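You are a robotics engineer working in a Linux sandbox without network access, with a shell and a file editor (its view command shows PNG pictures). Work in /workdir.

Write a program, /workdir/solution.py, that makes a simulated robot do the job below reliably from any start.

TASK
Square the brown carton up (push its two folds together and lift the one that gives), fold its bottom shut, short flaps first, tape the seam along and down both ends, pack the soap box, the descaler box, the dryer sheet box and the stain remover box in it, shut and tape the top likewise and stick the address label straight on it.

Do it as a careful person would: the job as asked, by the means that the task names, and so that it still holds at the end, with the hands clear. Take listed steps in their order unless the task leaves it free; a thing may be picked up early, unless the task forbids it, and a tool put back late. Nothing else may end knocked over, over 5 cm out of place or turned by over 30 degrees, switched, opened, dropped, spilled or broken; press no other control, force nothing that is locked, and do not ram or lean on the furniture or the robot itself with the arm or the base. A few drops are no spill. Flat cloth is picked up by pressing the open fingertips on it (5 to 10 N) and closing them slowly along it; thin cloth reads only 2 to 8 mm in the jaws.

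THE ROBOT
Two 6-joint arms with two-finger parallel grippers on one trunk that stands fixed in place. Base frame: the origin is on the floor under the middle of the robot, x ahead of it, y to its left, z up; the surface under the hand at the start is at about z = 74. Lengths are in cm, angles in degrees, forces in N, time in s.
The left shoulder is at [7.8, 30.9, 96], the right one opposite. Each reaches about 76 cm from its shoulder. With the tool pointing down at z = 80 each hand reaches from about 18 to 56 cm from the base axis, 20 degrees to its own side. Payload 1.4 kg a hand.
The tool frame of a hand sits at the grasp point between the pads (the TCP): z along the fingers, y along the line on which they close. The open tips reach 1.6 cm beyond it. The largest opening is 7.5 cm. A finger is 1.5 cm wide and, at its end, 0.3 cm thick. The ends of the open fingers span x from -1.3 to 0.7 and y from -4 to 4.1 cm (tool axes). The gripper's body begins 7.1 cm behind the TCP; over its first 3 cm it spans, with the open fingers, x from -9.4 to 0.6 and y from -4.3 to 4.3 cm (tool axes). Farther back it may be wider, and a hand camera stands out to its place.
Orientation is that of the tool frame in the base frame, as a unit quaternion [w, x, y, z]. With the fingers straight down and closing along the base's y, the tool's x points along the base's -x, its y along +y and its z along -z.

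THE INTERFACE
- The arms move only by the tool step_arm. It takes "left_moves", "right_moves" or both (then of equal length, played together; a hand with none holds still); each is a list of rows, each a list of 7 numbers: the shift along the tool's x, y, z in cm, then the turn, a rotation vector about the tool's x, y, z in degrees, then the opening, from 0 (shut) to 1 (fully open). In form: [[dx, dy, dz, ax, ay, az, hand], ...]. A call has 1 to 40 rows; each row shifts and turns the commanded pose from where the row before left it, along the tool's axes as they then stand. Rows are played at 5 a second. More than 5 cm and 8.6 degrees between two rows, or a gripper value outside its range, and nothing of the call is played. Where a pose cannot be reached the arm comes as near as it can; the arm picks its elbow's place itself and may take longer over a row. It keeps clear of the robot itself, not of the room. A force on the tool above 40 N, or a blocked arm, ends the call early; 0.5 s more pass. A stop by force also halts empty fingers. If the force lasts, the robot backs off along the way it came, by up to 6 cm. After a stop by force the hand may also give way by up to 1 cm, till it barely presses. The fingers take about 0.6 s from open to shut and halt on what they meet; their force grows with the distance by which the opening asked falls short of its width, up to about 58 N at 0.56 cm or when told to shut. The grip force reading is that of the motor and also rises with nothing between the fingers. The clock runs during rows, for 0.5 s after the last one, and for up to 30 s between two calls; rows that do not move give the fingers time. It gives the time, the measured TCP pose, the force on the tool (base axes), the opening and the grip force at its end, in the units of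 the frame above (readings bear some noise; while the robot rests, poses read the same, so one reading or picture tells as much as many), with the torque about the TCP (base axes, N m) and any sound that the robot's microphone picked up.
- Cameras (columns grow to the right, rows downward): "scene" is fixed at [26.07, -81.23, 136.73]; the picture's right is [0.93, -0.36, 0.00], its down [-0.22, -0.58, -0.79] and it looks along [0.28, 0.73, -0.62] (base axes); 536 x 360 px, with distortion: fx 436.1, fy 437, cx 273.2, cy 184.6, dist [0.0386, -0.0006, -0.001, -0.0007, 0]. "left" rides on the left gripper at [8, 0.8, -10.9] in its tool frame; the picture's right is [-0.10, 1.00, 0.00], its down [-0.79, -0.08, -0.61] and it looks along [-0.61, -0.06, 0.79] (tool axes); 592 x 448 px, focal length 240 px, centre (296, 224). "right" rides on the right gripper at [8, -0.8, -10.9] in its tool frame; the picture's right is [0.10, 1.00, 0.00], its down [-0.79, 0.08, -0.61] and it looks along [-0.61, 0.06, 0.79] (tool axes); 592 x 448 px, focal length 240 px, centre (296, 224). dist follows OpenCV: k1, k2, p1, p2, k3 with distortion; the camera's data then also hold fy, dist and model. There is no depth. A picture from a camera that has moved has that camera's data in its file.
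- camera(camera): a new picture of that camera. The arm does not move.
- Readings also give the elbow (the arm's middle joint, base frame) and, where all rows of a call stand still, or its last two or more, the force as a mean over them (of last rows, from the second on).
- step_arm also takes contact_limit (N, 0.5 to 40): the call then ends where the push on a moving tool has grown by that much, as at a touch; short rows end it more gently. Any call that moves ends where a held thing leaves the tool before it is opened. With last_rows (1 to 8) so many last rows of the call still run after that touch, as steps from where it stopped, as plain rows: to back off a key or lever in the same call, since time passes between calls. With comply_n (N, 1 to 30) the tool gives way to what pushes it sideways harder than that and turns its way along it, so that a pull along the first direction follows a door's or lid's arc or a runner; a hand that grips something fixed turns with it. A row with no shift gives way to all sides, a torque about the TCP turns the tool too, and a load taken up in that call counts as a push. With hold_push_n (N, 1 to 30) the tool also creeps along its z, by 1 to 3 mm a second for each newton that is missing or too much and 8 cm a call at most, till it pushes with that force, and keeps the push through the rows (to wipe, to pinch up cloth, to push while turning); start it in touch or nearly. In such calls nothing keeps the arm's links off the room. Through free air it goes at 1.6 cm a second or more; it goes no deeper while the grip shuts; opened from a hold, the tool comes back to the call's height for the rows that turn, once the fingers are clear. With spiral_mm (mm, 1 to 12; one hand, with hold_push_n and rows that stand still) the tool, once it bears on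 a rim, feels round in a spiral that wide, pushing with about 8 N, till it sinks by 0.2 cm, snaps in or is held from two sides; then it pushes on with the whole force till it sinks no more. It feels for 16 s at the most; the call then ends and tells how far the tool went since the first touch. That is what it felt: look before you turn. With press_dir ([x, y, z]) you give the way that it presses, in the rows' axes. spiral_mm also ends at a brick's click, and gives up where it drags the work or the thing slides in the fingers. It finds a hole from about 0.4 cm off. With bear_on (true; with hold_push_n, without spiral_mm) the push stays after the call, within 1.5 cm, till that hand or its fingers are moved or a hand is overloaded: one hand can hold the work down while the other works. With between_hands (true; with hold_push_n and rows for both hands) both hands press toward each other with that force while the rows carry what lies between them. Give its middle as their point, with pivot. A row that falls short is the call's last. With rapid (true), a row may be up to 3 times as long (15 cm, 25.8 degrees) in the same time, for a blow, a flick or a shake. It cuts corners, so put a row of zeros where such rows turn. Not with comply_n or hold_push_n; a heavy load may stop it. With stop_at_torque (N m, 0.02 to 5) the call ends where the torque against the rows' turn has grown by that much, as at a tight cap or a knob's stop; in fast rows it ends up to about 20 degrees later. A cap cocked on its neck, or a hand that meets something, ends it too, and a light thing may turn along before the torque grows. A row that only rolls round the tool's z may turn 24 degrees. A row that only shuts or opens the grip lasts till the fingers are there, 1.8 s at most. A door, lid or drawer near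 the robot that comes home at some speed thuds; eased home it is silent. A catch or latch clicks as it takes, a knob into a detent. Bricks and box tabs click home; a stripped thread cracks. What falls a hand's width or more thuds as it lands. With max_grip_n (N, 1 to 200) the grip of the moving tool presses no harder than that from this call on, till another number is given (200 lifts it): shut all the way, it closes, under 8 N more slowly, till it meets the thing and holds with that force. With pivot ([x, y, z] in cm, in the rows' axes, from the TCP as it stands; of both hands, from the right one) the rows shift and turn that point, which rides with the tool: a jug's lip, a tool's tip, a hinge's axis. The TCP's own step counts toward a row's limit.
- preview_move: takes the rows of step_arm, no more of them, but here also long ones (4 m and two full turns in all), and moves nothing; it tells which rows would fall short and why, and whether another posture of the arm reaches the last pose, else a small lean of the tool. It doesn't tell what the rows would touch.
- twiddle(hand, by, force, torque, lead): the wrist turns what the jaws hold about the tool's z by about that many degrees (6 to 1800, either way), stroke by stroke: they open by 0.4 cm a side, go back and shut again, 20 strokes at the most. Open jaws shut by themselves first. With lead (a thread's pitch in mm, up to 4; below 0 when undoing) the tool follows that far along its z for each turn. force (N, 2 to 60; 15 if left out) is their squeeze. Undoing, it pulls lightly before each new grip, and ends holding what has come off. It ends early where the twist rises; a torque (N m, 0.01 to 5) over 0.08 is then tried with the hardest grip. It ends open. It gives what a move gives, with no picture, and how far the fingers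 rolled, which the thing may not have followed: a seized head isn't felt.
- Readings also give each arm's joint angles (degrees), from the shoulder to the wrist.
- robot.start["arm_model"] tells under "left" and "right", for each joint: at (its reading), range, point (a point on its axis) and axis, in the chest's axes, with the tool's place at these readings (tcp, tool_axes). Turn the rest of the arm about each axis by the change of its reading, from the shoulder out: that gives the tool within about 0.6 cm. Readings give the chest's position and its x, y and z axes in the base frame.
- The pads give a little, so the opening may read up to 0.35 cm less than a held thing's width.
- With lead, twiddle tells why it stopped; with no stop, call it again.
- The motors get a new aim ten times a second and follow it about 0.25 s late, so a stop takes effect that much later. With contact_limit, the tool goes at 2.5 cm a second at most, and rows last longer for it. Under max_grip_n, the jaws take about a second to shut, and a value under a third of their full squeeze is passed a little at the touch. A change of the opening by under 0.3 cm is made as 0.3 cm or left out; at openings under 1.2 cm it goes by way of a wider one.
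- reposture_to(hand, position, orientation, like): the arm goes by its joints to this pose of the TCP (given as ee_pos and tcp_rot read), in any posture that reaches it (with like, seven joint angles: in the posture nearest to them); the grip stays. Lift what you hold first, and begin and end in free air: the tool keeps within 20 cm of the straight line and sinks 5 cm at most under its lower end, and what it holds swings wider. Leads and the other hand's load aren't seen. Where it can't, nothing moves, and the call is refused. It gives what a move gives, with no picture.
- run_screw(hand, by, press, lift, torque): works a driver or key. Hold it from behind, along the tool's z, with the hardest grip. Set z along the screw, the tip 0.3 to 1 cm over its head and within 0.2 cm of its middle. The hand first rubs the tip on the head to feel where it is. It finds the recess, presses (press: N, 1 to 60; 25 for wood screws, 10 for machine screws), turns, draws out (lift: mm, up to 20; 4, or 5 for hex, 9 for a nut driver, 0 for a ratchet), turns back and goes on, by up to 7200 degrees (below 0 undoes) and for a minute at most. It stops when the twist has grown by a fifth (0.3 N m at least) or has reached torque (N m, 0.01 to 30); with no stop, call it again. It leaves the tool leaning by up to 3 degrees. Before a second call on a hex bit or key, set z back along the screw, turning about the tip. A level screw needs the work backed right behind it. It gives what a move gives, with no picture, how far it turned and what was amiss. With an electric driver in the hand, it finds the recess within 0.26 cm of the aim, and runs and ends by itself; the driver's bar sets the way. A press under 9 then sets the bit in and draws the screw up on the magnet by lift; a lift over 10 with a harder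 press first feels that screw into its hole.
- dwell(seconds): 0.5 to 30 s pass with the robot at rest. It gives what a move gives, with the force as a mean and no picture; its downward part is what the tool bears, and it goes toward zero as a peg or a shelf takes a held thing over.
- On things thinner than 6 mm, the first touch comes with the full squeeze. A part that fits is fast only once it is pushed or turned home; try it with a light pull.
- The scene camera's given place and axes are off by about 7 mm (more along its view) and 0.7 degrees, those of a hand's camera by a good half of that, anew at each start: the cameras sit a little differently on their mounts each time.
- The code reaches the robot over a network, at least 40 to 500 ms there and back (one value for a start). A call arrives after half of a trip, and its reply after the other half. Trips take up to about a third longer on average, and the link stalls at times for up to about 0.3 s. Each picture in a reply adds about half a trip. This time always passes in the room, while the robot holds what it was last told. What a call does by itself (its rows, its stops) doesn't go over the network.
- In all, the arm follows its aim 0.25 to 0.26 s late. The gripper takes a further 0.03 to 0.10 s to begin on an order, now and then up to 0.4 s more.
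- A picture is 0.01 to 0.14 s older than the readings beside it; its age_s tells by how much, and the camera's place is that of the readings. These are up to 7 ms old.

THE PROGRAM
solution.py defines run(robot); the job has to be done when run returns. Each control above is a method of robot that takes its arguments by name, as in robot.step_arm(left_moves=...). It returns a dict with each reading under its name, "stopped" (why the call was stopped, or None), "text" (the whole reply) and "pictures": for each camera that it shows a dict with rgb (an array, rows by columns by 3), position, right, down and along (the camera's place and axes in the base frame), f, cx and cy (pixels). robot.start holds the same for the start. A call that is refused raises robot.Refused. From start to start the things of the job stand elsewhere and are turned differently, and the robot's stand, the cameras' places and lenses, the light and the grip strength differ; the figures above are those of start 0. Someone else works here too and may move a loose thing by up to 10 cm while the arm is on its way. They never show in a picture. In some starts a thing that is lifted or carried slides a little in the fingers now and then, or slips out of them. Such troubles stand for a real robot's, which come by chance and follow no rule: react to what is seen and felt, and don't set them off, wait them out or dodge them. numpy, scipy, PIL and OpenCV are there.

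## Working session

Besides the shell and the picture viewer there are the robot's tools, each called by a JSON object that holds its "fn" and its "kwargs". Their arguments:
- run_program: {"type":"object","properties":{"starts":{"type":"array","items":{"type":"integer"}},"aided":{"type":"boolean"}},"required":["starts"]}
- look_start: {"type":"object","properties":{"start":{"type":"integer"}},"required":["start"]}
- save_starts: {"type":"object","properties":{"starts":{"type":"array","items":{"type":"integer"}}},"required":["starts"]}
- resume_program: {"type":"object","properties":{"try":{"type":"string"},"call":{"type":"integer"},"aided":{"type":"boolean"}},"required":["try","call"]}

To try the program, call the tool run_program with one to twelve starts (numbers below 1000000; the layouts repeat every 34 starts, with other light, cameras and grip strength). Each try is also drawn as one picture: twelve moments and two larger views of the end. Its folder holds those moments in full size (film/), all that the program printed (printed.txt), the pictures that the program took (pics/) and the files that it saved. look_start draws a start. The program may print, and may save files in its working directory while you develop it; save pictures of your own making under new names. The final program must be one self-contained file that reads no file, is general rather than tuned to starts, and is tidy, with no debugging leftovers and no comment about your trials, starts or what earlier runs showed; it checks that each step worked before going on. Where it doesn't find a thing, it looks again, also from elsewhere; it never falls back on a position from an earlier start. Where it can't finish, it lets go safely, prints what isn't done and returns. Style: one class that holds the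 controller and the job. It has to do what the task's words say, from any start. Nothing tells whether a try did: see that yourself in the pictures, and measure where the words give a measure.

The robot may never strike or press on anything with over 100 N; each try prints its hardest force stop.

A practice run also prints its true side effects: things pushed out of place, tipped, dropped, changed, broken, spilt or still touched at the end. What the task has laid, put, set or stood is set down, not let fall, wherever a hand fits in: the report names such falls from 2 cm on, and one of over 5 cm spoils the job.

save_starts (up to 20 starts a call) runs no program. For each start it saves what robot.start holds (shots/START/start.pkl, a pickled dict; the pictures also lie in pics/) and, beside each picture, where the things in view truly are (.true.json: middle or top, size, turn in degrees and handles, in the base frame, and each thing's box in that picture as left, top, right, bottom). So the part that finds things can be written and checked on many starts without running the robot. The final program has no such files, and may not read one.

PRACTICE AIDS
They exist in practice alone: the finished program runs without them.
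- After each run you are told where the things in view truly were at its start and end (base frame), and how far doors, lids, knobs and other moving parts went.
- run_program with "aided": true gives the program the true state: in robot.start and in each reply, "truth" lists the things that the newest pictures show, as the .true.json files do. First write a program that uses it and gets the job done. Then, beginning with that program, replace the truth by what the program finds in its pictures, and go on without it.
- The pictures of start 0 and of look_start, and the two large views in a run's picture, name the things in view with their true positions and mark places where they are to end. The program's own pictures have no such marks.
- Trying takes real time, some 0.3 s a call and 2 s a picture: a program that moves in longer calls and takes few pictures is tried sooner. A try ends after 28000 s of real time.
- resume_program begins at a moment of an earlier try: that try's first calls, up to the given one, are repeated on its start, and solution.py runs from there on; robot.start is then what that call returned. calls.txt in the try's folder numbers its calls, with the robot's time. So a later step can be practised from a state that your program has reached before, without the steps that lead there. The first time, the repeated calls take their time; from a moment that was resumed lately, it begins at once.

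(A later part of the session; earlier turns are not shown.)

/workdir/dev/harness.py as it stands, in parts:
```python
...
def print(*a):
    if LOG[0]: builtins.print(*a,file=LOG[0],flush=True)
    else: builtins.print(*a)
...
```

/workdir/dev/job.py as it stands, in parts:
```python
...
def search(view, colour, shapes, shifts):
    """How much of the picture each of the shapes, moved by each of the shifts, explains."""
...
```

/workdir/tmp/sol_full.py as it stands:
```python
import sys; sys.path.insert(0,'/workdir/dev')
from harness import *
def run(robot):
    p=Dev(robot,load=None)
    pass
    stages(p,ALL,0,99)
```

```bash
cd /workdir && cut -c1-165 runs/097_start350/log.txt | sed -E 's/:[0-9]+//g' | grep -v "roller error" | sed -n 14,140p
```

```text
#190 travel/grasp_gun/bring_gun/take_gun/tape_ R[ 47.6 -52.6  84.5] e0.4 F1 g7.47 C[ 41.4 -20.8  86.6] y127 uz0 w-90 sk-0 bB88 ft3 
   saw gun moved [-0.4 -0.4  0.3] err [1.3 0.1 1.4] q0.84
#193 reach/grasp_gun/bring_gun/take_gun/tape_s R[ 46.9 -54.6  80. ] e0.4 F1 g7.47 C[ 41.3 -20.8  86.6] y126 uz-0 w-90 sk-0 bB88 ft3 
#194 reach/grasp_gun/bring_gun/take_gun/tape_s R[ 46.6 -56.2  75.3] e0.4 F2 g7.47 C[ 41.3 -20.8  86.6] y126 uz-0 w-90 sk-0 bB88 ft3 
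#195 grip/grasp_gun/bring_gun/take_gun/tape_se R[ 46.6 -56.2  75.2] e0.3 F1 g2.19 C[ 41.3 -20.8  86.6] y126 uz-0 w-90 sk-0 bB88 ft3 
#196 bring_gun/take_gun/tape_seam/tape R[ 45.7 -45.8  77.9] e1.5 F5 g2.19 C[ 41.3 -20.8  86.6] y126 uz-0 w-90 sk-0 bB88 ft3 
#197 take_gun/tape_seam/tape R[ 45.5 -45.7  79.7] e2.1 F5 g2.19 C[ 41.3 -20.8  86.6] y126 uz-0 w-90 sk-0 bB88 ft3 
#198 travel/take_gun/tape_seam/tape R[ 52.2 -34.8  94.9] e20.5 F0 g0.00 C[ 41.9 -21.2  86.6] y127 uz-0 w-90 sk-0 bB73 fB77 {'stopped': 'stopped in
#199 reposture left moved 2.6 dt 0.9 
#200 reposture right moved 0.0 dt 0.8 
#201 renew_aims/travel/take_gun/tape_seam/tape: L[ 38.1 -16.4  92.2] e11.5 F14 g3.36 C[ 41.9 -21.2  86.6] y127 uz-0 w-90 sk-0  
#202 travel/find_gun/take_gun/tape_seam/tape R[ 35.9 -53.8 102. ] e0.2 F4 g7.49 C[ 41.9 -21.2  86.6] y127 uz-0 w-90 sk-0  
       TROUBLE the tape gun is out of reach
#205 free_hands/tape L[ 38.8 -17.2  94.4] e2.3 F2 g3.40 C[ 41.9 -21.2  86.6] y127 uz0 w-90 sk-0 bB75 fB74 
#206 free_hands/tape L[ 37.  -14.9 102.8] e0.3 F1 g3.38 C[ 41.8 -21.2  86.6] y127 uz0 w-90 sk-0 bB52 fB52 lB87 rB87 
#207 travel/find_gun/recover_gun/tape R[ 35.9 -53.8 102. ] e0.2 F2 g7.49 C[ 41.8 -21.2  86.6] y127 uz0 w-90 sk-0 bB52 fB52 lB87 rB87 
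#210 travel/go_and_look/look_at_carton/see_carton L[ 34.   -0.5 101.1] e0.4 F2 g7.49 C[ 41.9 -21.2  86.6] y127 uz0 w-90 sk-0 bB52 fB52 lB87 rB87 
#211 travel/go_and_look/look_at_carton/see_carton R[ 30.  -31.4 100.9] e0.2 F2 g7.49 C[ 41.8 -21.2  86.6] y127 uz0 w-90 sk-0 bB52 fB52 lB87 rB87 
   saw carton: moved [ 0.4 -0.2  0. ] err [ 0.5  0.1 -0.2] yaw 0.6 skew -0.6 flaps [53.6 91.5] q0.71
#215 travel/carry/shift/make_way_for_gun/recov L[32.9 -8.9 89.3] e0.2 F2 g0.00 C[ 41.8 -21.2  86.6] y127 uz0 w-90 sk-0 bB52 fB52 lB87 rB87 
#216 travel/carry/shift/make_way_for_gun/recov R[ 52.  -33.5  89.4] e0.3 F4 g0.00 C[ 41.8 -21.2  86.6] y127 uz0 w-90 sk-0 bB52 fB52 lB87 rB87 
#217 go/carry/shift/make_way_for_gun/recover_ L[ 35.6 -12.1  85.8] e1.2 F2 g0.00 R[ 49.1 -30.2  85.3] e1.1 F4 g0.00 C[ 41.8 -21.1  86.6] y127 uz0
       carry [ 0.1  0.1 -0.3] [-0.1 -0.1  0.2]
#218 go/carry/shift/make_way_for_gun/recover_ L[ 35.7 -12.2  85.8] e3.9 F6 g0.00 R[ 49.1 -30.   85.3] e3.2 F6 g0.00 C[ 41.8 -21.1  86.7] y127 uz-
       carry [ 0.2  0.2 -0.4] [-0.2 -0.1  0.1]
#219 go/carry/shift/make_way_for_gun/recover_ L[ 35.6 -12.   85.8] e4.1 F5 g0.00 R[ 49.1 -29.7  85.8] e3.4 F6 g0.00 C[ 41.7 -20.8  86.9] y128 uz-
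       carry [0.3 0.2 0.3] [-0.1 -0.   0.3]
#220 go/carry/shift/make_way_for_gun/recover_ L[33.8 -8.4 85.8] e4.4 F4 g0.00 R[ 47.6 -26.   86.3] e3.2 F7 g0.00 C[ 40.1 -17.2  87.2] y129 uz-3 w
       carry [ 0.1 -0.2  0.4] [-0.2 -0.1 -0.2]
#221 go/carry/shift/make_way_for_gun/recover_ L[32.3 -4.2 85.8] e4.6 F4 g0.00 R[ 46.1 -21.9  86.1] e3.1 F6 g0.00 C[ 38.6 -13.   87.1] y128 uz-2 w
       carry [-0.1 -0.1  0.3] [-0.4 -0.   0.1]
#222 go/carry/shift/make_way_for_gun/recover_ L[32.4 -4.2 85.9] e4.2 F5 g0.00 R[ 46.2 -21.9  85.8] e3.1 F6 g0.00 C[ 38.8 -13.   87. ] y128 uz-2 w
       carry [ 0.  -0.  -0.4] [-0.3  0.1 -0.4]
#223 go/carry/shift/make_way_for_gun/recover_ L[29.9 -1.1 89.2] e0.2 F1 g0.00 R[ 48.6 -25.1  89.1] e0.3 F3 g0.00 C[ 38.7 -13.   86.6] y128 uz-0 w
       carry [-4.  -0.2 -3.8] [ 3.7 -0.  -3.7]
#224 travel/go_and_look/look_at_carton/see_carton L[ 30.6   7.1 100.8] e0.3 F2 g7.50 C[ 38.7 -13.   86.6] y128 uz-0 w-90 sk0 bB52 fB52 lB87 rB87 
#225 travel/go_and_look/look_at_carton/see_carton R[ 31.1 -27.  100.9] e0.4 F2 g7.49 C[ 38.7 -13.   86.6] y128 uz0 w-90 sk0 bB52 fB52 lB87 rB87 
   saw carton: moved [-0.2  0.1  0. ] err [ 0.4 -0.1 -0.2] yaw 0.7 skew -1.1 flaps [52.7 73.5] q0.76
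       gun way 4:[ 42.2 -49.3 225.4] 0:[ 42.2 -49.3 225.4]
#229 travel/grasp_gun/bring_gun/recover_gun/ta R[ 53.1 -31.3  84.8] e0.6 F2 g7.49 C[ 38.7 -13.   86.6] y128 uz-0 w-90 sk0 bB52 fB52 lB87 rB87 
   saw gun moved [ 0.3 -0.2  0.8] err [1. 0. 2.] q0.80
#232 reach/grasp_gun/bring_gun/recover_gun/tap R[ 54.4 -29.8  79.8] e0.4 F1 g7.49 C[ 38.7 -13.   86.6] y128 uz-0 w-90 sk0 bB52 lB87 rB87 
#233 reach/grasp_gun/bring_gun/recover_gun/tap R[ 55.8 -28.6  75. ] e0.2 F4 g7.49 C[ 38.7 -13.   86.6] y128 uz-0 w-90 sk0 bB52 lB87 rB87 
#234 grip/grasp_gun/bring_gun/recover_gun/tape R[ 56.  -28.6  75.1] e0.2 F1 g2.19 C[ 38.7 -13.   86.6] y128 uz-0 w-90 sk0 bB52 lB87 rB87 
#235 bring_gun/recover_gun/tape R[ 48.4 -38.9  75.1] e1.3 F4 g2.19 C[ 38.7 -13.   86.6] y128 uz-0 w-90 sk0 bB52 fB52 lB87 rB87 
#236 lay_gun_down/bring_gun/recover_gun/tape R[ 48.4 -38.9  75.1] e0.3 F3 g2.19 C[ 38.7 -13.   86.6] y128 uz-0 w-90 sk0 bB52 fB52 lB87 rB87 
#237 grip/release_gun/lay_gun_down/bring_gun/r R[ 48.5 -38.9  75.1] e0.3 F2 g7.50 C[ 38.7 -13.   86.6] y128 uz-0 w-90 sk0 bB52 fB52 lB87 rB87 
#238 release_gun/lay_gun_down/bring_gun/recover_gu R[ 48.5 -38.7  81.7] e0.4 F1 g7.50 C[ 38.7 -13.   86.6] y128 uz-0 w-90 sk0 bB52 fB52 lB87 rB87 
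       gun way 0:[ 42.2 -49.3 225.4]
#239 travel/grasp_gun/bring_gun/recover_gun/ta R[ 45.  -42.5  81.4] e0.3 F4 g7.50 C[ 38.7 -13.   86.6] y128 uz-0 w-90 sk0 bB52 fB52 lB87 rB87 
   saw gun moved [0.  0.7 0.7] err [1.2 0.2 1.1] q0.84
#242 reach/grasp_gun/bring_gun/recover_gun/tap R[ 46.9 -40.2  79.6] e0.2 F2 g7.50 C[ 38.7 -13.   86.6] y128 uz-0 w-90 sk0 bB52 fB52 lB87 rB87 
#243 reach/grasp_gun/bring_gun/recover_gun/tap R[ 45.9 -41.2  75.4] e0.5 F1 g7.50 C[ 38.7 -13.   86.6] y128 uz-0 w-90 sk0 bB52 fB52 lB87 
#244 reach/grasp_gun/bring_gun/recover_gun/tap R[ 45.8 -41.3  74.8] e0.4 F1 g7.50 C[ 38.7 -13.   86.6] y128 uz-0 w-90 sk0 bB52 fB52 lB87 
#245 grip/grasp_gun/bring_gun/recover_gun/tape R[ 45.7 -41.3  74.8] e0.3 F3 g2.19 C[ 38.7 -13.   86.6] y128 uz-0 w-90 sk0 bB52 fB52 lB87 
#246 bring_gun/recover_gun/tape R[ 45.5 -42.   77.3] e2.1 F4 g2.19 C[ 38.7 -13.   86.6] y128 uz-0 w-90 sk0 bB52 fB52 lB87 rB87 
#247 lay_gun_down/recover_gun/tape R[ 45.7 -41.8  74.9] e0.2 F1 g2.19 C[ 38.7 -13.   86.6] y128 uz-0 w-90 sk0 bB52 fB52 lB87 
#248 grip/release_gun/lay_gun_down/recover_gun R[ 45.9 -41.9  75. ] e0.1 F1 g7.50 C[ 38.7 -13.   86.6] y128 uz-0 w-90 sk0 bB52 fB52 lB87 
#249 release_gun/lay_gun_down/recover_gun/tape R[ 45.8 -41.9  81.6] e0.3 F2 g7.50 C[ 38.7 -13.   86.6] y128 uz-0 w-90 sk0 bB52 fB52 lB87 rB87 
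#250 travel/go_and_look/see_tape/tape R[ 30.8 -27.  101. ] e0.2 F1 g7.50 C[ 38.7 -13.   86.6] y128 uz0 w-90 sk0 bB52 fB52 lB87 rB87 
#251 travel/go_and_look/see_tape/tape L[ 31.6   4.6 104.2] e0.2 F2 g7.50 C[ 38.7 -13.   86.6] y128 uz0 w-90 sk0 bB52 fB52 lB87 rB87 
   saw carton: moved [ 0.1 -0.1  0. ] err [ 0.5 -0.2 -0.2] yaw 0.6 skew -1.1 flaps [82.8 95.8] q0.69
       tape [0. 0.] bare [1. 1.]
#255 travel/go_and_look/see_tape/tape L[ 39.9   6.  104.3] e0.3 F4 g7.50 C[ 38.7 -13.   86.6] y128 uz0 w-90 sk0 bB52 fB52 lB87 rB87 
   saw carton: moved [-0.1  0.2  0. ] err [ 0.5  0.  -0.2] yaw 0.6 skew -0.6 flaps [87.8 90.8] q0.61
       tape [0. 0.] bare [1. 1.]
#259 travel/carry/shift/tape L[29.9 -1.2 89.5] e0.5 F2 g0.00 C[ 38.7 -13.   86.6] y128 uz0 w-90 sk0 bB52 fB52 lB87 rB87 
#260 travel/carry/shift/tape R[ 49.  -25.1  89.4] e0.4 F3 g0.00 C[ 38.7 -13.   86.6] y128 uz-0 w-90 sk0 bB52 fB52 lB87 rB87 
#261 go/carry/shift/tape L[32.2 -4.1 85.7] e1.3 F3 g0.00 R[ 46.2 -21.8  85.3] e1.2 F3 g0.00 C[ 38.6 -12.9  86.6] y128 uz-0 w-90 sk0 bB52 fB52 lB8
       carry [ 0.   0.1 -0.2] [-0.   0.   0.1]
#262 go/carry/shift/tape L[32.3 -4.1 85.8] e4.0 F7 g0.00 R[ 46.  -21.8  85.4] e3.2 F9 g0.00 C[ 38.7 -12.9  86.7] y128 uz-0 w-90 sk0 bB51 fB52 lB8
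       carry [ 0.1  0.2 -0.3] [-0.2 -0.1  0. ]
#263 go/carry/shift/tape L[32.4 -4.4 86. ] e4.3 F8 g0.00 R[ 46.  -22.1  85.8] e3.1 F5 g0.00 C[ 38.6 -13.2  87. ] y128 uz-1 w-90 sk0 bB51 fB52 lB8
       carry [-0.   0.2  0.1] [-0.4 -0.1  0.3]
#264 go/carry/shift/tape L[33.7 -8.  86.3] e4.1 F7 g0.00 R[ 47.3 -25.7  86.1] e3.0 F3 g0.00 C[ 39.9 -16.9  87.3] y128 uz-0 w-90 sk0 bB51 fB52 lB8
       carry [ 0.   0.1 -0.2] [-0.4 -0.1  0.1]
#265 go/carry/shift/tape L[ 35.1 -12.2  86.2] e4.1 F7 g0.00 R[ 48.6 -29.9  86. ] e3.1 F3 g0.00 C[ 41.1 -21.1  87.2] y127 uz-1 w-90 sk0 bB51 fB52 
       carry [ 0.1 -0.  -0.1] [-0.3 -0.3  0.1]
#266 go/carry/shift/tape L[ 35.2 -12.3  85.7] e3.8 F6 g0.00 R[ 48.8 -29.9  85.4] e3.3 F6 g0.00 C[ 41.3 -21.2  86.7] y128 uz-0 w-90 sk0 bB51 fB52 
       carry [ 0.3  0.  -0.3] [-0.1 -0.2  0. ]
#267 go/carry/shift/tape L[32.5 -9.  89.1] e0.1 F1 g0.00 R[ 51.3 -33.1  89.2] e0.2 F1 g0.00 C[ 41.3 -21.2  86.6] y128 uz0 w-90 sk0 bB51 fB52 lB87
       carry [-4.  -0.1 -3.7] [ 3.9 -0.2 -3.7]
#268 travel/go_and_look/look_at_carton/see_carton L[ 34.4  -0.4 100.6] e0.4 F1 g7.50 C[ 41.3 -21.2  86.6] y128 uz-0 w-90 sk0 bB51 fB52 lB87 rB87 
#269 travel/go_and_look/look_at_carton/see_carton R[ 30.8 -31.8 100.8] e0.5 F2 g7.47 C[ 41.3 -21.2  86.6] y128 uz0 w-90 sk0 bB51 fB52 lB87 rB87 
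   low carton fit q0.55 [ 41.8 -21.1 128.2  -0.5  89.8  90.3]
   low carton fit q0.55 [ 41.8 -21.1 128.2  -0.6  89.8  90.3]
#273 travel/go_and_look/look_at_carton/see_carton L[ 43.7   0.8 101.3] e0.3 F4 g7.50 C[ 41.3 -21.2  86.6] y128 uz0 w-90 sk0 bB51 fB52 lB87 rB87 
   low carton fit q0.52 [ 41.8 -21.1 128.2  -0.1  89.9  90.2]
   low carton fit q0.52 [ 41.8 -21.1 128.2  -0.2  89.9  90.3]
#277 travel/go_and_look/look_at_carton/see_carton L[ 27.8  -4.1 101. ] e0.2 F3 g7.50 C[ 41.3 -21.2  86.6] y128 uz0 w-90 sk0 bB51 fB52 lB87 rB87 
   saw carton: moved [-0.1 -0.3  0. ] err [ 0.6 -0.1 -0.2] yaw 0.7 skew 0.3 flaps [90.7 91.1] q0.62
       TROUBLE the tape gun is out of reach
#281 travel/find_gun/recover_gun/tape R[ 36.1 -53.7 101.9] e0.2 F2 g7.47 C[ 41.3 -21.2  86.6] y128 uz0 w-90 sk0 bB51 fB52 lB87 rB87 
#284 travel/go_and_look/look_at_carton/see_carton L[ 34.3  -0.6 101. ] e0.1 F3 g7.50 C[ 41.3 -21.2  86.6] y128 uz0 w-90 sk0 bB51 fB52 lB87 rB87 
#285 travel/go_and_look/look_at_carton/see_carton R[ 30.4 -32.5 101.1] e0.3 F3 g7.47 C[ 41.3 -21.2  86.6] y128 uz0 w-90 sk0 bB51 fB52 lB87 rB87 
   saw carton: moved [-0.   0.2  0. ] err [ 0.6  0.1 -0.2] yaw 0.7 skew -0.8 flaps [53.  71.7] q0.75
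#289 travel/carry/shift/make_way_for_gun/recov L[32.3 -8.9 89.6] e0.4 F2 g0.00 C[ 41.3 -21.2  86.6] y128 uz0 w-90 sk0 bB51 fB52 lB87 rB87 
#290 travel/carry/shift/make_way_for_gun/recov R[ 51.5 -33.4  89.5] e0.4 F2 g0.00 C[ 41.3 -21.2  86.6] y128 uz0 w-90 sk0 bB51 fB52 lB87 rB87 
#291 go/carry/shift/make_way_for_gun/recover_ L[ 34.9 -12.2  85.9] e1.2 F3 g0.00 R[ 48.9 -30.   85.4] e1.1 F2 g0.00 C[ 41.2 -21.1  86.7] y128 uz-
       carry [ 0.   0.1 -0.4] [-0.  -0.1  0.1]
#292 go/carry/shift/make_way_for_gun/recover_ L[ 35.2 -12.3  85.9] e3.8 F5 g0.00 R[ 48.9 -29.9  85.4] e3.3 F8 g0.00 C[ 41.4 -21.2  86.7] y128 uz-
       carry [ 0.3  0.3 -0.5] [-0.1  0.   0. ]
#293 go/carry/shift/make_way_for_gun/recover_ L[ 35.1 -12.2  85.9] e4.0 F6 g0.00 R[ 49.  -29.8  85.8] e3.4 F7 g0.00 C[ 41.3 -21.1  86.9] y129 uz-
       carry [0.4 0.1 0.2] [0.  0.  0.3]
#294 go/carry/shift/make_way_for_gun/recover_ L[ 34.9 -10.6  85.9] e4.1 F2 g0.00 R[ 48.9 -28.   86.3] e3.4 F6 g0.00 C[ 41.2 -19.4  87.1] y129 uz-
       carry [ 0.4 -0.2  0.2] [ 0.1 -0.  -0.1]
#295 go/carry/shift/make_way_for_gun/recover_ L[35.  -8.4 85.9] e4.2 F4 g0.00 R[ 49.  -25.9  86.1] e3.4 F7 g0.00 C[ 41.3 -17.2  87. ] y129 uz-2 w
       carry [0.3 0.  0.3] [-0.   0.1  0.1]
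#296 go/carry/shift/make_way_for_gun/recover_ L[35.  -8.5 85.9] e3.8 F6 g0.00 R[ 49.1 -25.9  85.8] e3.5 F7 g0.00 C[ 41.4 -17.3  86.9] y129 uz-1 w
       carry [ 0.3 -0.  -0.4] [ 0.   0.1 -0.3]
#297 go/carry/shift/make_way_for_gun/recover_ L[32.5 -5.3 89.3] e0.3 F0 g0.00 R[ 51.4 -29.1  89.2] e0.0 F1 g0.00 C[ 41.3 -17.3  86.6] y129 uz0 w-
       carry [-3.7 -0.  -3.9] [ 4.  -0.  -3.7]
#298 travel/go_and_look/look_at_carton/see_carton L[ 33.4   3.1 100.8] e0.3 F2 g7.50 C[ 41.3 -17.3  86.6] y129 uz-0 w-90 sk0 bB51 fB52 lB87 rB87 
#299 travel/go_and_look/look_at_carton/see_carton R[ 33.7 -30.9 101. ] e0.3 F2 g7.50 C[ 41.3 -17.3  86.6] y129 uz0 w-90 sk0 bB51 fB52 lB87 rB87 
   saw carton: moved [-0.  -0.2  0. ] err [ 0.5  0.1 -0.2] yaw 0.6 skew -1.0 flaps [52.4 53.4] q0.88
       gun way 0:[ 42.2 -52.8 225.4]
#303 travel/grasp_gun/bring_gun/recover_gun/ta R[ 44.8 -42.1  81.6] e0.2 F1 g7.50 C[ 41.3 -17.3  86.6] y129 uz-0 w-90 sk0 bB51 fB52 lB87 rB87 
   saw gun moved [ 0.2 -0.   0.4] err [1.1 0.1 1.4] q0.88
#306 reach/grasp_gun/bring_gun/recover_gun/tap R[ 47.  -40.5  79.8] e0.3 F2 g7.50 C[ 41.3 -17.3  86.6] y129 uz-0 w-90 sk0 bB51 fB52 lB87 rB87 
#307 reach/grasp_gun/bring_gun/recover_gun/tap R[ 45.9 -41.4  75.3] e0.5 F1 g7.50 C[ 41.3 -17.3  86.6] y129 uz-0 w-90 sk0 bB51 fB52 lB87 rB87 
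#308 reach/grasp_gun/bring_gun/recover_gun/tap R[ 45.6 -41.7  74.8] e0.4 F1 g7.50 C[ 41.3 -17.3  86.6] y129 uz-0 w-90 sk0 bB51 fB52 lB87 rB87 
#309 grip/grasp_gun/bring_gun/recover_gun/tape R[ 45.6 -41.8  74.6] e0.3 F1 g2.19 C[ 41.3 -17.3  86.6] y129 uz-0 w-90 sk0 bB51 fB52 lB87 rB87 
#310 bring_gun/recover_gun/tape R[ 45.8 -45.5  77.7] e1.8 F5 g2.19 C[ 41.3 -17.3  86.6] y129 uz-0 w-90 sk0 bB51 fB52 lB87 rB87 
#311 lay_gun_down/recover_gun/tape R[ 45.9 -45.3  74.7] e0.3 F1 g2.19 C[ 41.3 -17.3  86.6] y129 uz-0 w-90 sk0 bB51 fB52 lB87 
#312 grip/release_gun/lay_gun_down/recover_gun R[ 45.9 -45.4  74.8] e0.2 F2 g7.49 C[ 41.3 -17.3  86.6] y129 uz-0 w-90 sk0 bB51 fB52 lB87 
#313 release_gun/lay_gun_down/recover_gun/tape R[ 45.7 -45.2  81.4] e0.5 F2 g7.49 C[ 41.3 -17.3  86.6] y129 uz-0 w-90 sk0 bB51 fB52 lB87 rB87 
#314 travel/go_and_look/see_tape/tape R[ 33.9 -31.1 100.8] e0.3 F2 g7.49 C[ 41.3 -17.3  86.6] y129 uz0 w-90 sk0 bB51 fB52 lB87 rB87 
```

View /workdir/runs/097_start350/film.png

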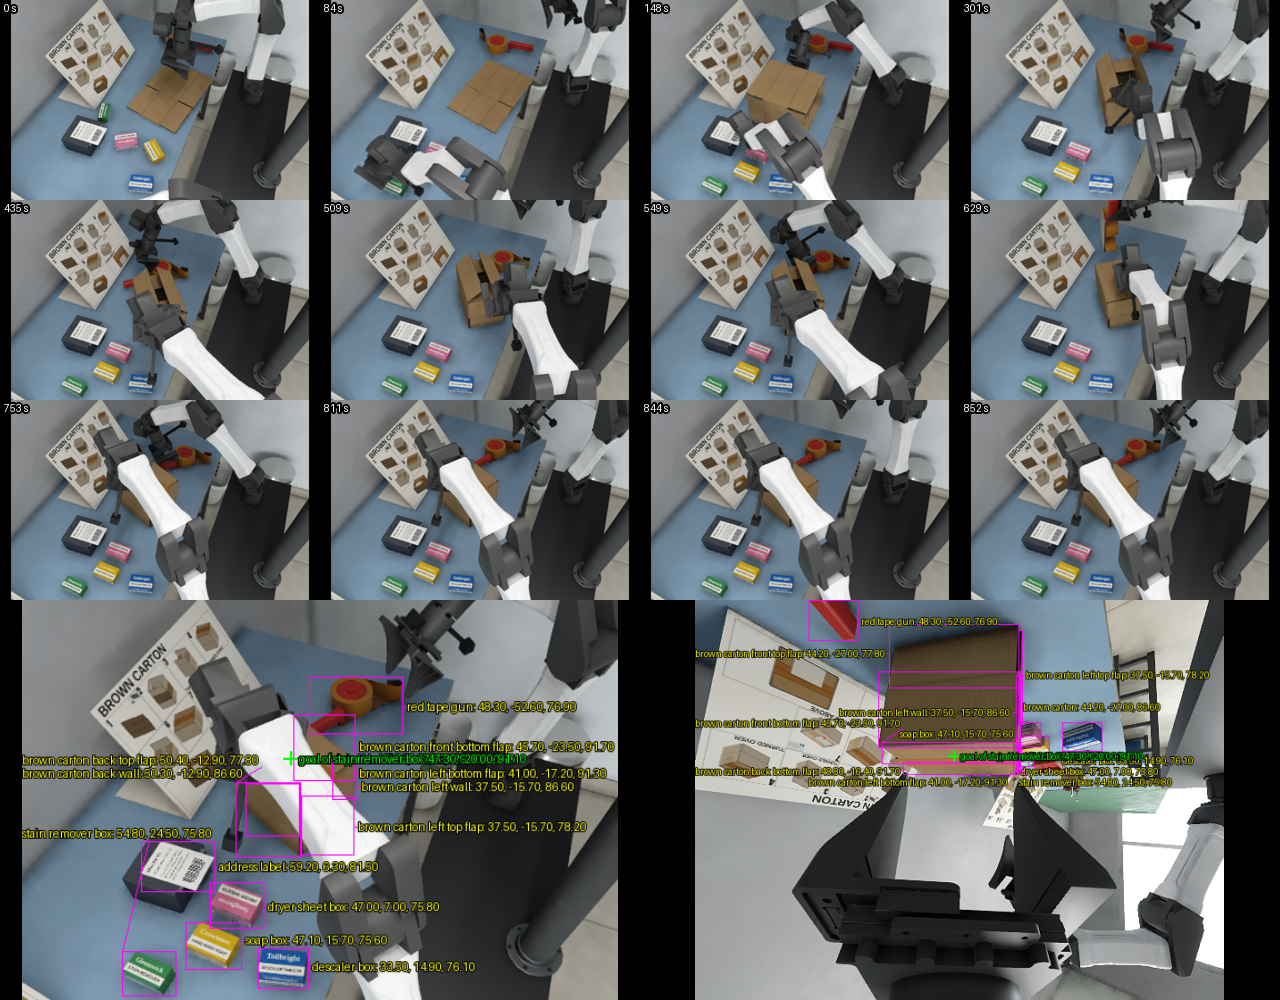

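```bash
cd /workdir && cat > tmp/lg.sh <<'EOF'
#!/bin/bash
# tmp/lg.sh RUN lo hi [grep -v pattern]: compact log
awk -v lo=$2 -v hi=$3 '/^#/{n=substr($1,2)+0} n>=lo && n<=hi' /workdir/runs/$1/log.txt | sed -E 's/:[0-9]+//g; s/ +/ /g; s/\[ /[/g; s/ uz-?0 / /; s/ sk-?0 / /' | grep -v -E "${4:-XXXX}" | cut -c1-${W:-150}
EOF
chmod +x tmp/lg.sh; tmp/lg.sh 097_start350 314 500 "carry|go_and_look|roller error|reach/|grip/|release_gun" | head -120
```

```text
 saw carton: moved [-0.1 -0.2 0. ] err [0.5 -0.1 -0.2] yaw 0.6 skew -1.0 flaps [79.7 95.5] q0.67
 tape [0.1 0. ] bare [0.9 1. ]
 saw carton: moved [0.1 0.2 0. ] err [0.6 0.1 -0.2] yaw 0.6 skew -0.4 flaps [69.5 84.6] q0.66
 tape [0. 0.] bare [1. 1.]
 saw carton: moved [0.1 0.1 0. ] err [0.6 0.1 -0.2] yaw 0.4 skew -1.2 flaps [52.4 53.6] q0.91
 gun way 0:[42.2 -52.8 225.4]
#338 travel/grasp_gun/bring_gun/take_gun/tape_ R[45.5 -46. 81.8] e0.3 F5 g7.47 C[41.4 -21.1 86.6] y128 w-90 bB51 fB52 lB87 rB87 
 saw gun moved [0.2 0.2 0.7] err [1.3 -0.1 2.1] q0.88
#344 bring_gun/take_gun/tape_seam/tape R[45.6 -45.4 77.2] e2.3 F5 g2.19 C[41.4 -21.1 86.6] y128 w-90 bB51 fB52 lB87 rB87 
#345 take_gun/tape_seam/tape R[45.7 -45.3 79.6] e2.4 F7 g2.19 C[41.4 -21.1 86.6] y128 w-90 bB51 fB52 lB87 rB87 
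#346 travel/take_gun/tape_seam/tape R[51.2 -29. 112.1] e4.0 F5 g2.19 C[41.4 -21. 86.6] y128 w-90 bB51 fB52 lB87 rB87 
#347 travel/hold_long_flaps/tape_seam/tape L[36.7 -14.9 101.2] e0.4 F5 g7.49 C[41.4 -21. 86.6] y128 w-90 bB51 fB52 lB87 rB87 
#348 press_long_flaps/hold_long_flaps/tape_seam/ta L[36.7 -14.9 99.5] e0.4 F2 g7.49 C[41.4 -21. 86.6] y128 w-90 bB51 fB52 lB87 rB87 
#350 press_long_flaps/hold_long_flaps/tape_seam/ta L[37.9 -15.8 95.8] e0.9 F1 g7.49 C[41.4 -21. 86.6] y128 w-90 bB54 fB52 lB87 rB87 
#351 press_long_flaps/hold_long_flaps/tape_seam/ta L[38.1 -15.9 94.7] e3.1 F4 g7.49 C[41.4 -21. 86.6] y128 w-90 bB62 fB61 lB88 rB88 
#352 press_long_flaps/hold_long_flaps/tape_seam/ta L[38.1 -15.9 93.2] e5.6 F6 g6.38 C[41.4 -21. 86.6] y128 w-90 bB80 fB80 
#353 press_long_flaps/hold_long_flaps/tape_seam/ta L[37.8 -16. 92. ] e11.1 F16 g3.42 C[41.6 -20.9 86.6] y128 w-90 
 saw carton: moved [-0. 0. 0.] err [0.4 -0. -0.2] yaw 0.8 skew -0.7 flaps [92.4 93.5] q0.86
#356 roll/tape_seam/tape R[50.3 -27.9 112.7] e4.0 F4 g2.19 C[41.6 -20.9 86.6] y128 w-90 
 roller seen 0.4 on 0.99 beside -0.64
 roller true v 0.3 seen v 0.2
#359 roll/tape_seam/tape R[54.4 -32.3 107. ] e3.3 F5 g2.19 C[41.6 -20.9 86.6] y128 w-90 
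#360 roll/tape_seam/tape R[53.5 -31.3 105.1] e3.1 F5 g2.19 C[41.6 -20.9 86.6] y128 w-90 
#361 roll/feel_wall/tape_seam/tape R[52.6 -30.2 105.4] e6.5 F9 g2.19 C[41.6 -20.9 86.6] y128 w-90 {'heard': 'rip'}
 late 0.1
#362 roll/tape_seam/tape R[52.1 -29.3 106.4] e6.5 F10 g2.19 C[41.6 -20.9 86.6] y128 w-90 {'heard': 'rip'}
 wall 0.4
#363 roll/tape_seam/tape R[50.6 -27.3 108.6] e6.0 F10 g2.19 C[41.6 -20.9 86.6] y128 w-90 {'heard': 'rip'}
#364 roll/tape_seam/tape R[49.9 -27.1 109.2] e3.1 F3 g2.19 C[41.6 -20.9 86.6] y128 w-90 
#365 roll/tape_seam/tape R[48.6 -25.3 111.5] e4.2 F6 g2.19 C[41.6 -20.9 86.6] y128 w-90 
#366 roll/tape_seam/tape R[46.9 -23.3 111.9] e3.9 F4 g2.19 C[41.6 -20.9 86.6] y128 w-90 
#367 roll/tape_seam/tape R[46.3 -23.3 110.8] e5.3 F6 g2.19 C[41.6 -20.9 86.6] y128 w-90 {'heard': 'rip, rip'}
#368 roll/tape_seam/tape R[46.8 -23.1 110.8] e5.4 F7 g2.19 C[41.6 -20.9 86.6] y128 w-90 
#369 roll/tape_seam/tape R[46.2 -21.9 110.6] e6.5 F5 g2.19 C[41.6 -20.9 86.6] y128 w-90 {'heard': 'rip'}
#370 roll/tape_seam/tape R[45.7 -21.3 110.6] e6.4 F6 g2.19 C[41.6 -20.9 86.6] y128 w-90 
#371 roll/tape_seam/tape R[44. -19.2 110.6] e6.4 F5 g2.19 C[41.6 -20.9 86.6] y128 w-90 {'heard': 'rip'}
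#372 roll/tape_seam/tape R[43.8 -18.9 110.8] e1.9 F1 g2.19 C[41.6 -20.9 86.6] y128 w-90 
#373 tape_seam/tape L[38. -16.1 92.6] e11.2 F1 g3.36 C[41.6 -20.9 86.6] y128 w-90 {'left hand out of reach, approached as far as the arm can': 'row 6 
#374 tape_seam/tape L[32.6 -5.9 94.1] e0.7 F3 g0.00 C[41.6 -20.9 86.6] y128 w-90 
#375 travel/tape_seam/tape L[41.9 -11. 94.6] e1.0 F4 g0.00 C[41.6 -20.9 86.6] y128 w-90 
#376 tape_seam/tape L[41.5 -11.1 91.9] e7.0 F13 g0.00 C[41.5 -21. 86.6] y128 w-90 
#377 roll/tape_seam/tape R[43.5 -18.9 110.7] e6.3 F5 g2.19 C[41.5 -21. 86.6] y128 w-90 
#378 roll/tape_seam/tape R[38.9 -13.2 109.5] e6.1 F7 g2.19 C[41.5 -21. 86.6] y128 w-90 {'heard': 'rip'}
#379 roll/tape_seam/tape R[35. -8.7 108.2] e4.5 F6 g2.19 C[41.5 -21. 86.6] y128 w-90 {'heard': 'rip'}
#380 roll/tape_seam/tape R[32.3 -5.1 106.9] e3.1 F5 g2.19 C[41.5 -21. 86.6] y128 w-90 {'heard': 'rip'}
#381 roll/tape_seam/tape R[32.5 -4.9 106.9] e3.2 F5 g2.19 C[41.5 -21. 86.6] y128 w-90 
#382 roll/tape_seam/tape R[30.8 -2.4 106.8] e2.6 F5 g2.19 C[41.5 -21. 86.6] y128 w-90 {'heard': 'rip'}
#383 roll/tape_seam/tape R[30.2 -1.2 107.2] e1.7 F4 g2.19 C[41.5 -21. 86.6] y128 w-90 
#384 roll/tape_seam/tape R[30.2 -1.6 107.3] e1.7 F4 g2.19 C[41.5 -21. 86.6] y128 w-90 
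#385 roll/tape_seam/tape R[30.3 -2.5 107.8] e1.4 F2 g2.19 C[41.5 -21. 86.6] y128 w-90 
#386 roll/tape_seam/tape R[28.6 -2.1 106.8] e1.9 F4 g2.19 C[41.5 -21. 86.6] y128 w-90 
#387 roll/tape_seam/tape R[28.2 -1. 106.7] e2.0 F5 g2.19 C[41.5 -21. 86.6] y128 w-90 
#388 roll/tape_seam/tape R[28.2 -0.5 106.7] e2.0 F4 g2.19 C[41.5 -21. 86.6] y128 w-90 
#389 roll/tape_seam/tape R[27.8 0.2 104.2] e1.5 F3 g2.19 C[41.5 -21. 86.6] y128 w-90 
#390 roll/tape_seam/tape R[28.7 -2.2 103.6] e3.4 F8 g2.19 C[45. -20.7 86.6] y145 w-90 {'heard': 'rip'}
#391 roll/tape_seam/tape R[29.7 -2.2 103.1] e2.7 F8 g2.19 C[46.6 -20.3 86.6] y152 w-90 
#392 roll/tape_seam/tape R[30.5 -1.6 102.7] e2.6 F8 g2.19 C[46.6 -20.3 86.6] y152 w-90 
#393 roll/tape_seam/tape R[30.8 -1.4 101.2] e2.5 F8 g2.19 C[46.6 -20.3 86.6] y152 w-90 
#394 roll/tape_seam/tape R[30.9 -1.5 99.6] e2.4 F8 g2.19 C[46.6 -20.4 86.6] y152 w-90 
#395 roll/tape_seam/tape R[31.4 -1.8 98.1] e2.0 F6 g2.19 C[47.5 -20. 86.6] y157 w-90 
#396 roll/tape_seam/tape R[28.6 -1. 100.2] e1.6 F4 g2.19 C[47.5 -20. 86.7] y157 w-90 
#397 roll/tape_seam/tape R[27.8 0.6 100.8] e1.5 F4 g2.19 C[47.4 -20. 86.7] y156 w-90 
#398 roll/tape_seam/tape R[23.7 5.2 103. ] e1.8 F4 g2.19 C[47.4 -20. 86.7] y156 w-90 {'heard': 'snap'}
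#399 roll/tape_seam/tape R[25.8 2.4 109.6] e1.9 F5 g2.19 C[47.4 -20. 86.7] y156 w-90 
#400 roll/tape_seam/tape R[32.5 -5.6 113.7] e2.6 F3 g2.19 C[47.4 -20. 86.7] y156 w-90 
#401 tape_seam/tape L[41.6 -11.4 93.5] e0.6 F2 g0.00 C[47.3 -19.9 86.6] y157 w-90 
#402 tape_seam/tape L[41.8 -4.8 96.7] e0.6 F2 g0.00 C[47.3 -19.9 86.6] y157 w-90 
 tape [whole True
#403 travel/put_gun_down/tape_seam/tape R[45.5 -44.7 82.8] e1.6 F4 g2.19 C[47.2 -19.9 86.6] y157 w-90 
#404 travel/put_gun_down/tape_seam/tape R[45.8 -45.6 79.9] e1.7 F6 g2.19 C[47.2 -19.9 86.6] y157 w-90 
#405 lay_gun_down/put_gun_down/tape_seam/tape R[46. -45.4 75. ] e0.6 F4 g2.19 C[47.2 -19.9 86.6] y157 w-90 
 low carton fit q0.32 [47.5 -19.7 138.2 -0.7 86.2 84.7]
 saw carton: moved [5.9 1. 0. ] err [0.7 0.1 -0.2] yaw 0.3 skew 0.0 flaps [87.2 88.6] q0.90
 tape [1. 0.6] bare [0. 0.4]
 saw carton: moved [0.1 -0. 0. ] err [0.8 0.1 -0.2] yaw 0.2 skew 0.1 flaps [88.5 88.5] q0.88
 tape [1. 0.6] bare [0. 0.4]
 gun way 0:[45.7 -56.3 245.4]
#418 travel/grasp_gun/bring_gun/take_gun/tape_ R[45.5 -46. 81.9] e0.4 F4 g7.50 C[47.2 -19.9 86.6] y157 w-90 
 saw gun moved [0.3 0. 0.9] err [1.2 -0. 1.3] q0.86
#425 bring_gun/take_gun/tape_seam/tape R[47.2 -49.5 79.2] e0.4 F3 g0.00 C[47.2 -19.9 86.6] y157 w-90 {'stopped': 'stopped in row 8 (right hand): the h
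#426 reposture left moved 0.0 dt 0.8 
#427 reposture right moved 0.1 dt 0.9 
#428 free_hands/find_gun/bring_gun/take_gun/ta R[47.1 -49.3 79.1] e0.1 F1 g3.00 C[47.2 -19.9 86.6] y157 w-90 
#429 free_hands/find_gun/bring_gun/take_gun/ta R[47.4 -47.9 88.6] e0.3 F5 g3.00 C[47.2 -19.9 86.6] y157 w-90 
#430 travel/find_gun/bring_gun/take_gun/tape_se R[36.2 -54. 102. ] e0.3 F3 g7.49 C[47.3 -19.9 86.6] y157 w-90 
 gun way 0:[49.2 -56.3 245.4]
#433 travel/grasp_gun/bring_gun/take_gun/tape_ R[46.2 -47.7 81.3] e0.4 F5 g7.49 C[47.3 -20. 86.6] y157 w-90 
 saw gun moved [0. -0.1 -0. ] err [1.3 0. 1.4] q0.88
#439 bring_gun/take_gun/tape_seam/tape R[49.8 -48.3 77.5] e2.3 F5 g2.19 C[47.2 -19.9 86.6] y157 w-90 
#440 take_gun/tape_seam/tape R[49.6 -48.2 79.6] e2.7 F5 g2.19 C[47.2 -19.9 86.6] y157 w-90 
#441 travel/take_gun/tape_seam/tape R[59.7 -22.7 112.4] e3.3 F4 g2.19 C[47.3 -19.9 86.6] y157 w-90 
 TROUBLE the left arm has no clear way to [41. -17. 101.]
#442 travel/put_gun_down/free_hands/tape R[49.8 -48.3 80.3] e2.1 F3 g2.19 C[47.2 -19.9 86.6] y157 w-90 
#443 lay_gun_down/put_gun_down/free_hands/tape R[49.8 -48. 75. ] e0.3 F2 g2.19 C[47.2 -19.9 86.6] y157 w-90 
#446 travel/find_gun/recover_gun/tape R[36.3 -54.2 101.7] e0.5 F1 g7.49 C[47.3 -19.9 86.6] y157 w-90 
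 saw carton: moved [-0.1 0.2 0. ] err [0.7 0.2 -0.2] yaw 0.7 skew -1.1 flaps [88.1 89.3] q0.85
 tape [1. 0.6] bare [0. 0.4]
 saw carton: moved [0.2 -0.1 0. ] err [0.8 0.1 -0.2] yaw 0.4 skew 0.1 flaps [87.7 87.3] q0.85
 tape [1. 0.6] bare [0. 0.4]
 gun way 0:[49. -56.2 245.4]
#459 travel/grasp_gun/bring_gun/take_gun/tape_ R[50.7 -46.1 80.6] e0.2 F4 g7.49 C[47.3 -19.9 86.6] y157 w-90 
 saw gun moved [0.1 0. 0.1] err [1.5 0.2 1.4] q0.83
#466 bring_gun/take_gun/tape_seam/tape R[49.7 -48. 77. ] e2.8 F5 g2.19 C[47.3 -19.9 86.6] y157 w-90 
#467 take_gun/tape_seam/tape R[49.6 -48. 79.5] e2.8 F5 g2.19 C[47.3 -19.9 86.6] y157 w-90 
#468 travel/take_gun/tape_seam/tape R[60. -22.6 111.5] e4.1 F6 g2.19 C[47.3 -19.9 86.6] y157 w-90 
 TROUBLE the left arm has no clear way to [41. -17. 101.]
#469 travel/put_gun_down/free_hands/tape R[49.7 -48.2 80.4] e1.9 F4 g2.19 C[47.3 -19.9 86.6] y157 w-90 
#470 lay_gun_down/put_gun_down/free_hands/tape R[49.7 -47.8 74.8] e0.4 F1 g2.19 C[47.3 -19.9 86.6] y157 w-90 
#473 travel/find_gun/recover_gun/tape R[36.1 -54. 102. ] e0.2 F2 g7.49 C[47.3 -19.9 86.6] y157 w-90 
 saw carton: moved [-0.1 0.1 0. ] err [0.7 0.2 -0.2] yaw 0.7 skew -0.9 flaps [87.9 85.2] q0.82
 tape [1. 0.6] bare [0. 0.4]
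 saw carton: moved [0.2 -0.1 0. ] err [0.9 0.1 -0.2] yaw 0.3 skew 0.1 flaps [87.5 88.3] q0.84
 tape [1. 0.6] bare [0. 0.4]
FAILED tape the tape does not cover the seam and both ends
```

```bash
cd /workdir && cat > tmp/yw.py <<'EOF'
import sys,re,glob
for f in sorted(sum([glob.glob(f'/workdir/runs/{r}_start*/log.txt') for r in sys.argv[1:]],[])):
    out=[];cur=[];LF=None
    L=open(f).read().split('\n')
    for i,l in enumerate(L):
        if l.startswith('#') and 'tape_seam' in l and re.match(r'#\d+ (roll|tape_seam)',l):
            m=re.search(r'C\[\s*(\S+)\s+(\S+)\s+(\S+)\] y(\d+)',l)
            if m: cur.append((float(m[1]),float(m[2]),float(m[3]),int(m[4]),' L[' in l,l))
        if 'tape [whole' in l and cur:
            k=[j for j,c in enumerate(cur) if c[4]]
            k=[j for j in k if j<len(cur)-4][-1]
            a,b=cur[k],cur[-1]
            F=re.search(r' F(\d+)',a[5])[1]
            res=next((x.strip() for x in L[i:] if re.match(r'\s*tape \[\d',x)),'')
            out.append(f"z{a[2]:.0f} y{cur[0][3]}>{a[3]}>{b[3]} LF{F} {res[5:]}")
            cur=[]
    if out: print(f.split('/')[-2],' | '.join(out))
EOF
python tmp/yw.py 082 083 084 085 086 087 088 090 091 092
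```

```text
082_start15 z87 y146>136>118 LF18 
082_start16 z87 y133>133>141 LF13 [1. 1.] bare [0. 0.] | z79 y126>126>126 LF12 [1. 1.] bare [0. 0.]
082_start17 z87 y129>129>133 LF10 [1. 1.] bare [0. 0.] | z79 y126>126>126 LF12 [1. 1.] bare [0. 0.]
082_start18 z87 y144>144>148 LF13 [0.6 1. ] bare [0.4 0. ] | z87 y129>129>146 LF12 [1. 1.] bare [0. 0.]
082_start19 z87 y133>133>138 LF12 [1. 1.] bare [0. 0.] | z79 y129>129>132 LF14 [0.8 1. ] bare [0.2 0. ] | z79 y132>131>136 LF14 [1. 1.] bare [0. 0.] | z79 y136>136>155 LF12 [1. 1.] bare [0. 0.]
082_start20 z87 y132>132>146 LF11 [1. 1.] bare [0. 0.] | z79 y127>126>132 LF13 [1. 1.] bare [0. 0.]
083_start18 z87 y130>130>137 LF12 [1. 1.] bare [0. 0.]
086_start21 z87 y131>131>137 LF12 [1. 1.] bare [0. 0.] | z79 y128>128>130 LF11 [1. 1.] bare [0. 0.]
086_start25 z87 y129>129>137 LF12 [1. 1.] bare [0. 0.] | z79 y126>126>127 LF12 [1. 1.] bare [0. 0.]
086_start27 z87 y129>129>135 LF12 [1. 1.] bare [0. 0.] | z79 y125>125>129 LF12 [1. 1.] bare [0. 0.]
086_start3 z87 y131>131>140 LF13 [1. 1.] bare [0. 0.] | z79 y128>128>130 LF13 [1. 1.] bare [0. 0.] | z79 y130>130>136 LF11 [1. 1.] bare [0. 0.]
086_start34 z87 y131>131>136 LF13 [1. 1.] bare [0. 0.] | z79 y129>129>129 LF12 [1.  0.6] bare [0.  0.4] | z79 y129>129>132 LF11 [1. 1.] bare [0. 0.]
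086_start6 z87 y128>129>131 LF12 [1. 1.] bare [0. 0.] | z79 y123>123>124 LF11 [1. 1.] bare [0. 0.]
091_start1001 z87 y134>135>151 LF14 [1. 1.] bare [0. 0.]
092_start341 z87 y131>131>138 LF12 [1. 1.] bare [0. 0.] | z79 y129>129>131 LF11 [1. 1.] bare [0. 0.]
092_start342 z87 y132>132>140 LF12 [1. 1.] bare [0. 0.] | z79 y129>128>131 LF12 [1. 1.] bare [0. 0.]
092_start345 z87 y130>130>135 LF12 [1. 1.] bare [0. 0.] | z79 y126>126>126 LF12 [1. 1.] bare [0. 0.]
092_start351 z87 y129>129>133 LF12 [1. 1.] bare [0. 0.] | z79 y125>125>125 LF12 [1. 1.] bare [0. 0.] | z79 y125>125>131 LF13 [1. 1.] bare [0. 0.]
092_start353 z87 y131>131>145 LF12 [1. 1.] bare [0. 0.]
092_start364 z87 y129>129>134 LF13 [1. 1.] bare [0. 0.] | z79 y128>128>131 LF12 [1. 1.] bare [0. 0.]
092_start366 z87 y129>129>136 LF13 [1. 1.] bare [0. 0.] | z79 y127>127>130 LF12 [1. 1.] bare [0. 0.]
092_start367 z87 y130>130>139 LF12 [1. 1.] bare [0. 0.] | z79 y126>126>128 LF10 [1. 1.] bare [0. 0.]
092_start368 z87 y133>133>141 LF13 [1. 1.] bare [0. 0.] | z79 y128>128>131 LF12 [1. 1.] bare [0. 0.]
```

```bash
cd /workdir && cat dev/mockf.py; cat tmp/sq4.py; sed -n 1,60p dev/harness.py
```

```text
import sys,importlib.util,time,os; sys.path.insert(0,'/workdir/dev'); os.chdir('/workdir/tmp')
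from harness import Mock
sp=importlib.util.spec_from_file_location('sol','/workdir/tmp/sol_full.py'); m=importlib.util.module_from_spec(sp); sp.loader.exec_module(m)
for a in sys.argv[1:]:
    t=time.time(); r=Mock(int(a)); print('START',a); m.run(r); print('calls',r.p.robot.n,'rows',r.rows,'cpu %.0f'%(time.time()-t))
import sys,pickle,glob; sys.path.insert(0,'/workdir/dev')
from harness import *
for n in map(int,sys.argv[1:]):
    print('---',n); p=Dev(Mock(n)); stages(p,ALL,0,2); c=p.plan_squaring(); print('  cost %.1f'%c[0]); stages(p,ALL,2,3)
"""Development harness: logging, checkpoints, truth in place of vision, mock robot."""
import sys,os,pickle,glob,time,traceback,inspect
sys.path.insert(0,'/workdir/dev')
import job
from job import *
from scipy.optimize import least_squares
np.set_printoptions(precision=1,suppress=True,linewidth=220)
SKIP=('robot','reading','T','random')
import builtins
LOG=[None]
def print(*a):
    if LOG[0]: builtins.print(*a,file=LOG[0],flush=True)
    else: builtins.print(*a)
def carton_truth(T,lastn=None):
    M={'':(0,-7.6,0),'back wall':(0,7.6,0),'left wall':(10.65,0,0),'right wall':(-10.65,0,0)}
    for e,k in(('bottom',-1),('top',1)):
        M.update({f'front {e} flap':(0,-7.5,5.05*k),f'back {e} flap':(0,7.5,5.05*k),f'left {e} flap':(10.6,0,4.7*k),f'right {e} flap':(-10.6,0,4.7*k)})
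    ns=[t['n'] for n,t in T.items() if n.startswith('brown carton') and 'inside' not in n]
    ok=[k for k in ns if ns.count(k)>=4]
    if not ok: return None
    nn=max(ok); a,b=[],[]
    for k,m in M.items():
        t=T.get(('brown carton '+k).strip())
        if t and t['n']>=nn: a.append(m); b.append(t['pivot'] if 'flap' in k else t['centre'])
    a,b=np.array(a),np.array(b); sh0=0
    for k,f in(('left wall',1),('right wall',1),('back wall',-1)):
        t=T.get('brown carton '+k)
        if t and t['n']>=nn: sh0=np.radians(t['now']-90)*f
    def model(sh): q=a.copy(); q[:,0]+=a[:,1]*np.sin(sh); q[:,1]*=np.cos(sh); return q
    q=model(sh0); R0=Rotation.align_vectors(b-b.mean(0),q-q.mean(0))[0]
    res=lambda x:np.r_[(x[3:6]+Rotation.from_rotvec(x[:3]).apply(model(x[6]))-b).ravel(),(x[6]-sh0)*(30 if sh0 else .05)]
    x=least_squares(res,np.r_[R0.as_rotvec(),b.mean(0),sh0]).x; R=Rotation.from_rotvec(x[:3]).as_matrix()
    fl={''.join(w[0] if w!='bottom' else 'B' for w in n.split()[2:-1]):t['now'] for n,t in sorted(T.items()) if t['n']>=nn and n.endswith('flap')}
    return x[3:6],R,-np.degrees(x[6]),fl,nn
def flat_truth(T):
    """centre and heading of u (to the left) of the flat carton"""
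    M={'':(0,7.5),'back wall':(0,-7.5),'left wall':(0,10.5),'right wall':(0,-10.5)}
    for e,k in(('bottom',-1),('top',1)):
        M.update({f'front {e} flap':(8.9*k,7.5),f'back {e} flap':(8.9*k,-7.5),f'left {e} flap':(8.5*k,10.5),f'right {e} flap':(8.5*k,-10.5)})
    a,b=[],[]
    for k,m in M.items():
        t=T.get(('brown carton '+k).strip())
        if t: a.append(complex(*m)); b.append(complex(*t['centre'][:2]))
    a,b=np.array(a),np.array(b); r=((b-b.mean())*np.conj(a-a.mean())).sum(); r/=abs(r); c=b.mean()-r*a.mean()
    return vec(c.real,c.imag,TABLE+0.5),np.degrees(np.angle(r))+90
def thing_truth(T,name):
    if name=='carton': c,y=flat_truth(T); return vec(*c[:2],y)
    t=T.get({'gun':'red tape gun','label':'address label'}.get(name,name))
    if t is None: return np.full(3,np.nan)
    return vec(*(t['handles'][0]+rot(Z,t['yaw'])@ROLL if name=='gun' else t['centre'])[:2],t['yaw']+90*(name=='label'))
def belief(p,name):
    if name=='carton': return vec(*p.centre[:2],heading(p.axes[:,0]))
    if name=='gun': return p.gun.copy()
    if name=='label': c,y=p.label; return vec(*c[:2],y)
    c,R,_=p.obstacles[name]; return vec(*c[:2],heading(R[:,0]))
def thing_error(p,T,name):
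    e=belief(p,name)-thing_truth(T,name); e[2]=wrap(e[2],180); return e
def survey_report(p,T):
    return ' '.join(f'{n[:4]}{thing_error(p,T,n)}' for n in('carton','gun','label',*BOXES))+f" edge {p.table_edge:.0f} back {p.obstacles['back'][0][0]-20:.0f} left {p.obstacles['left'][0][1]-20:.0f}"
class Proxy:
```

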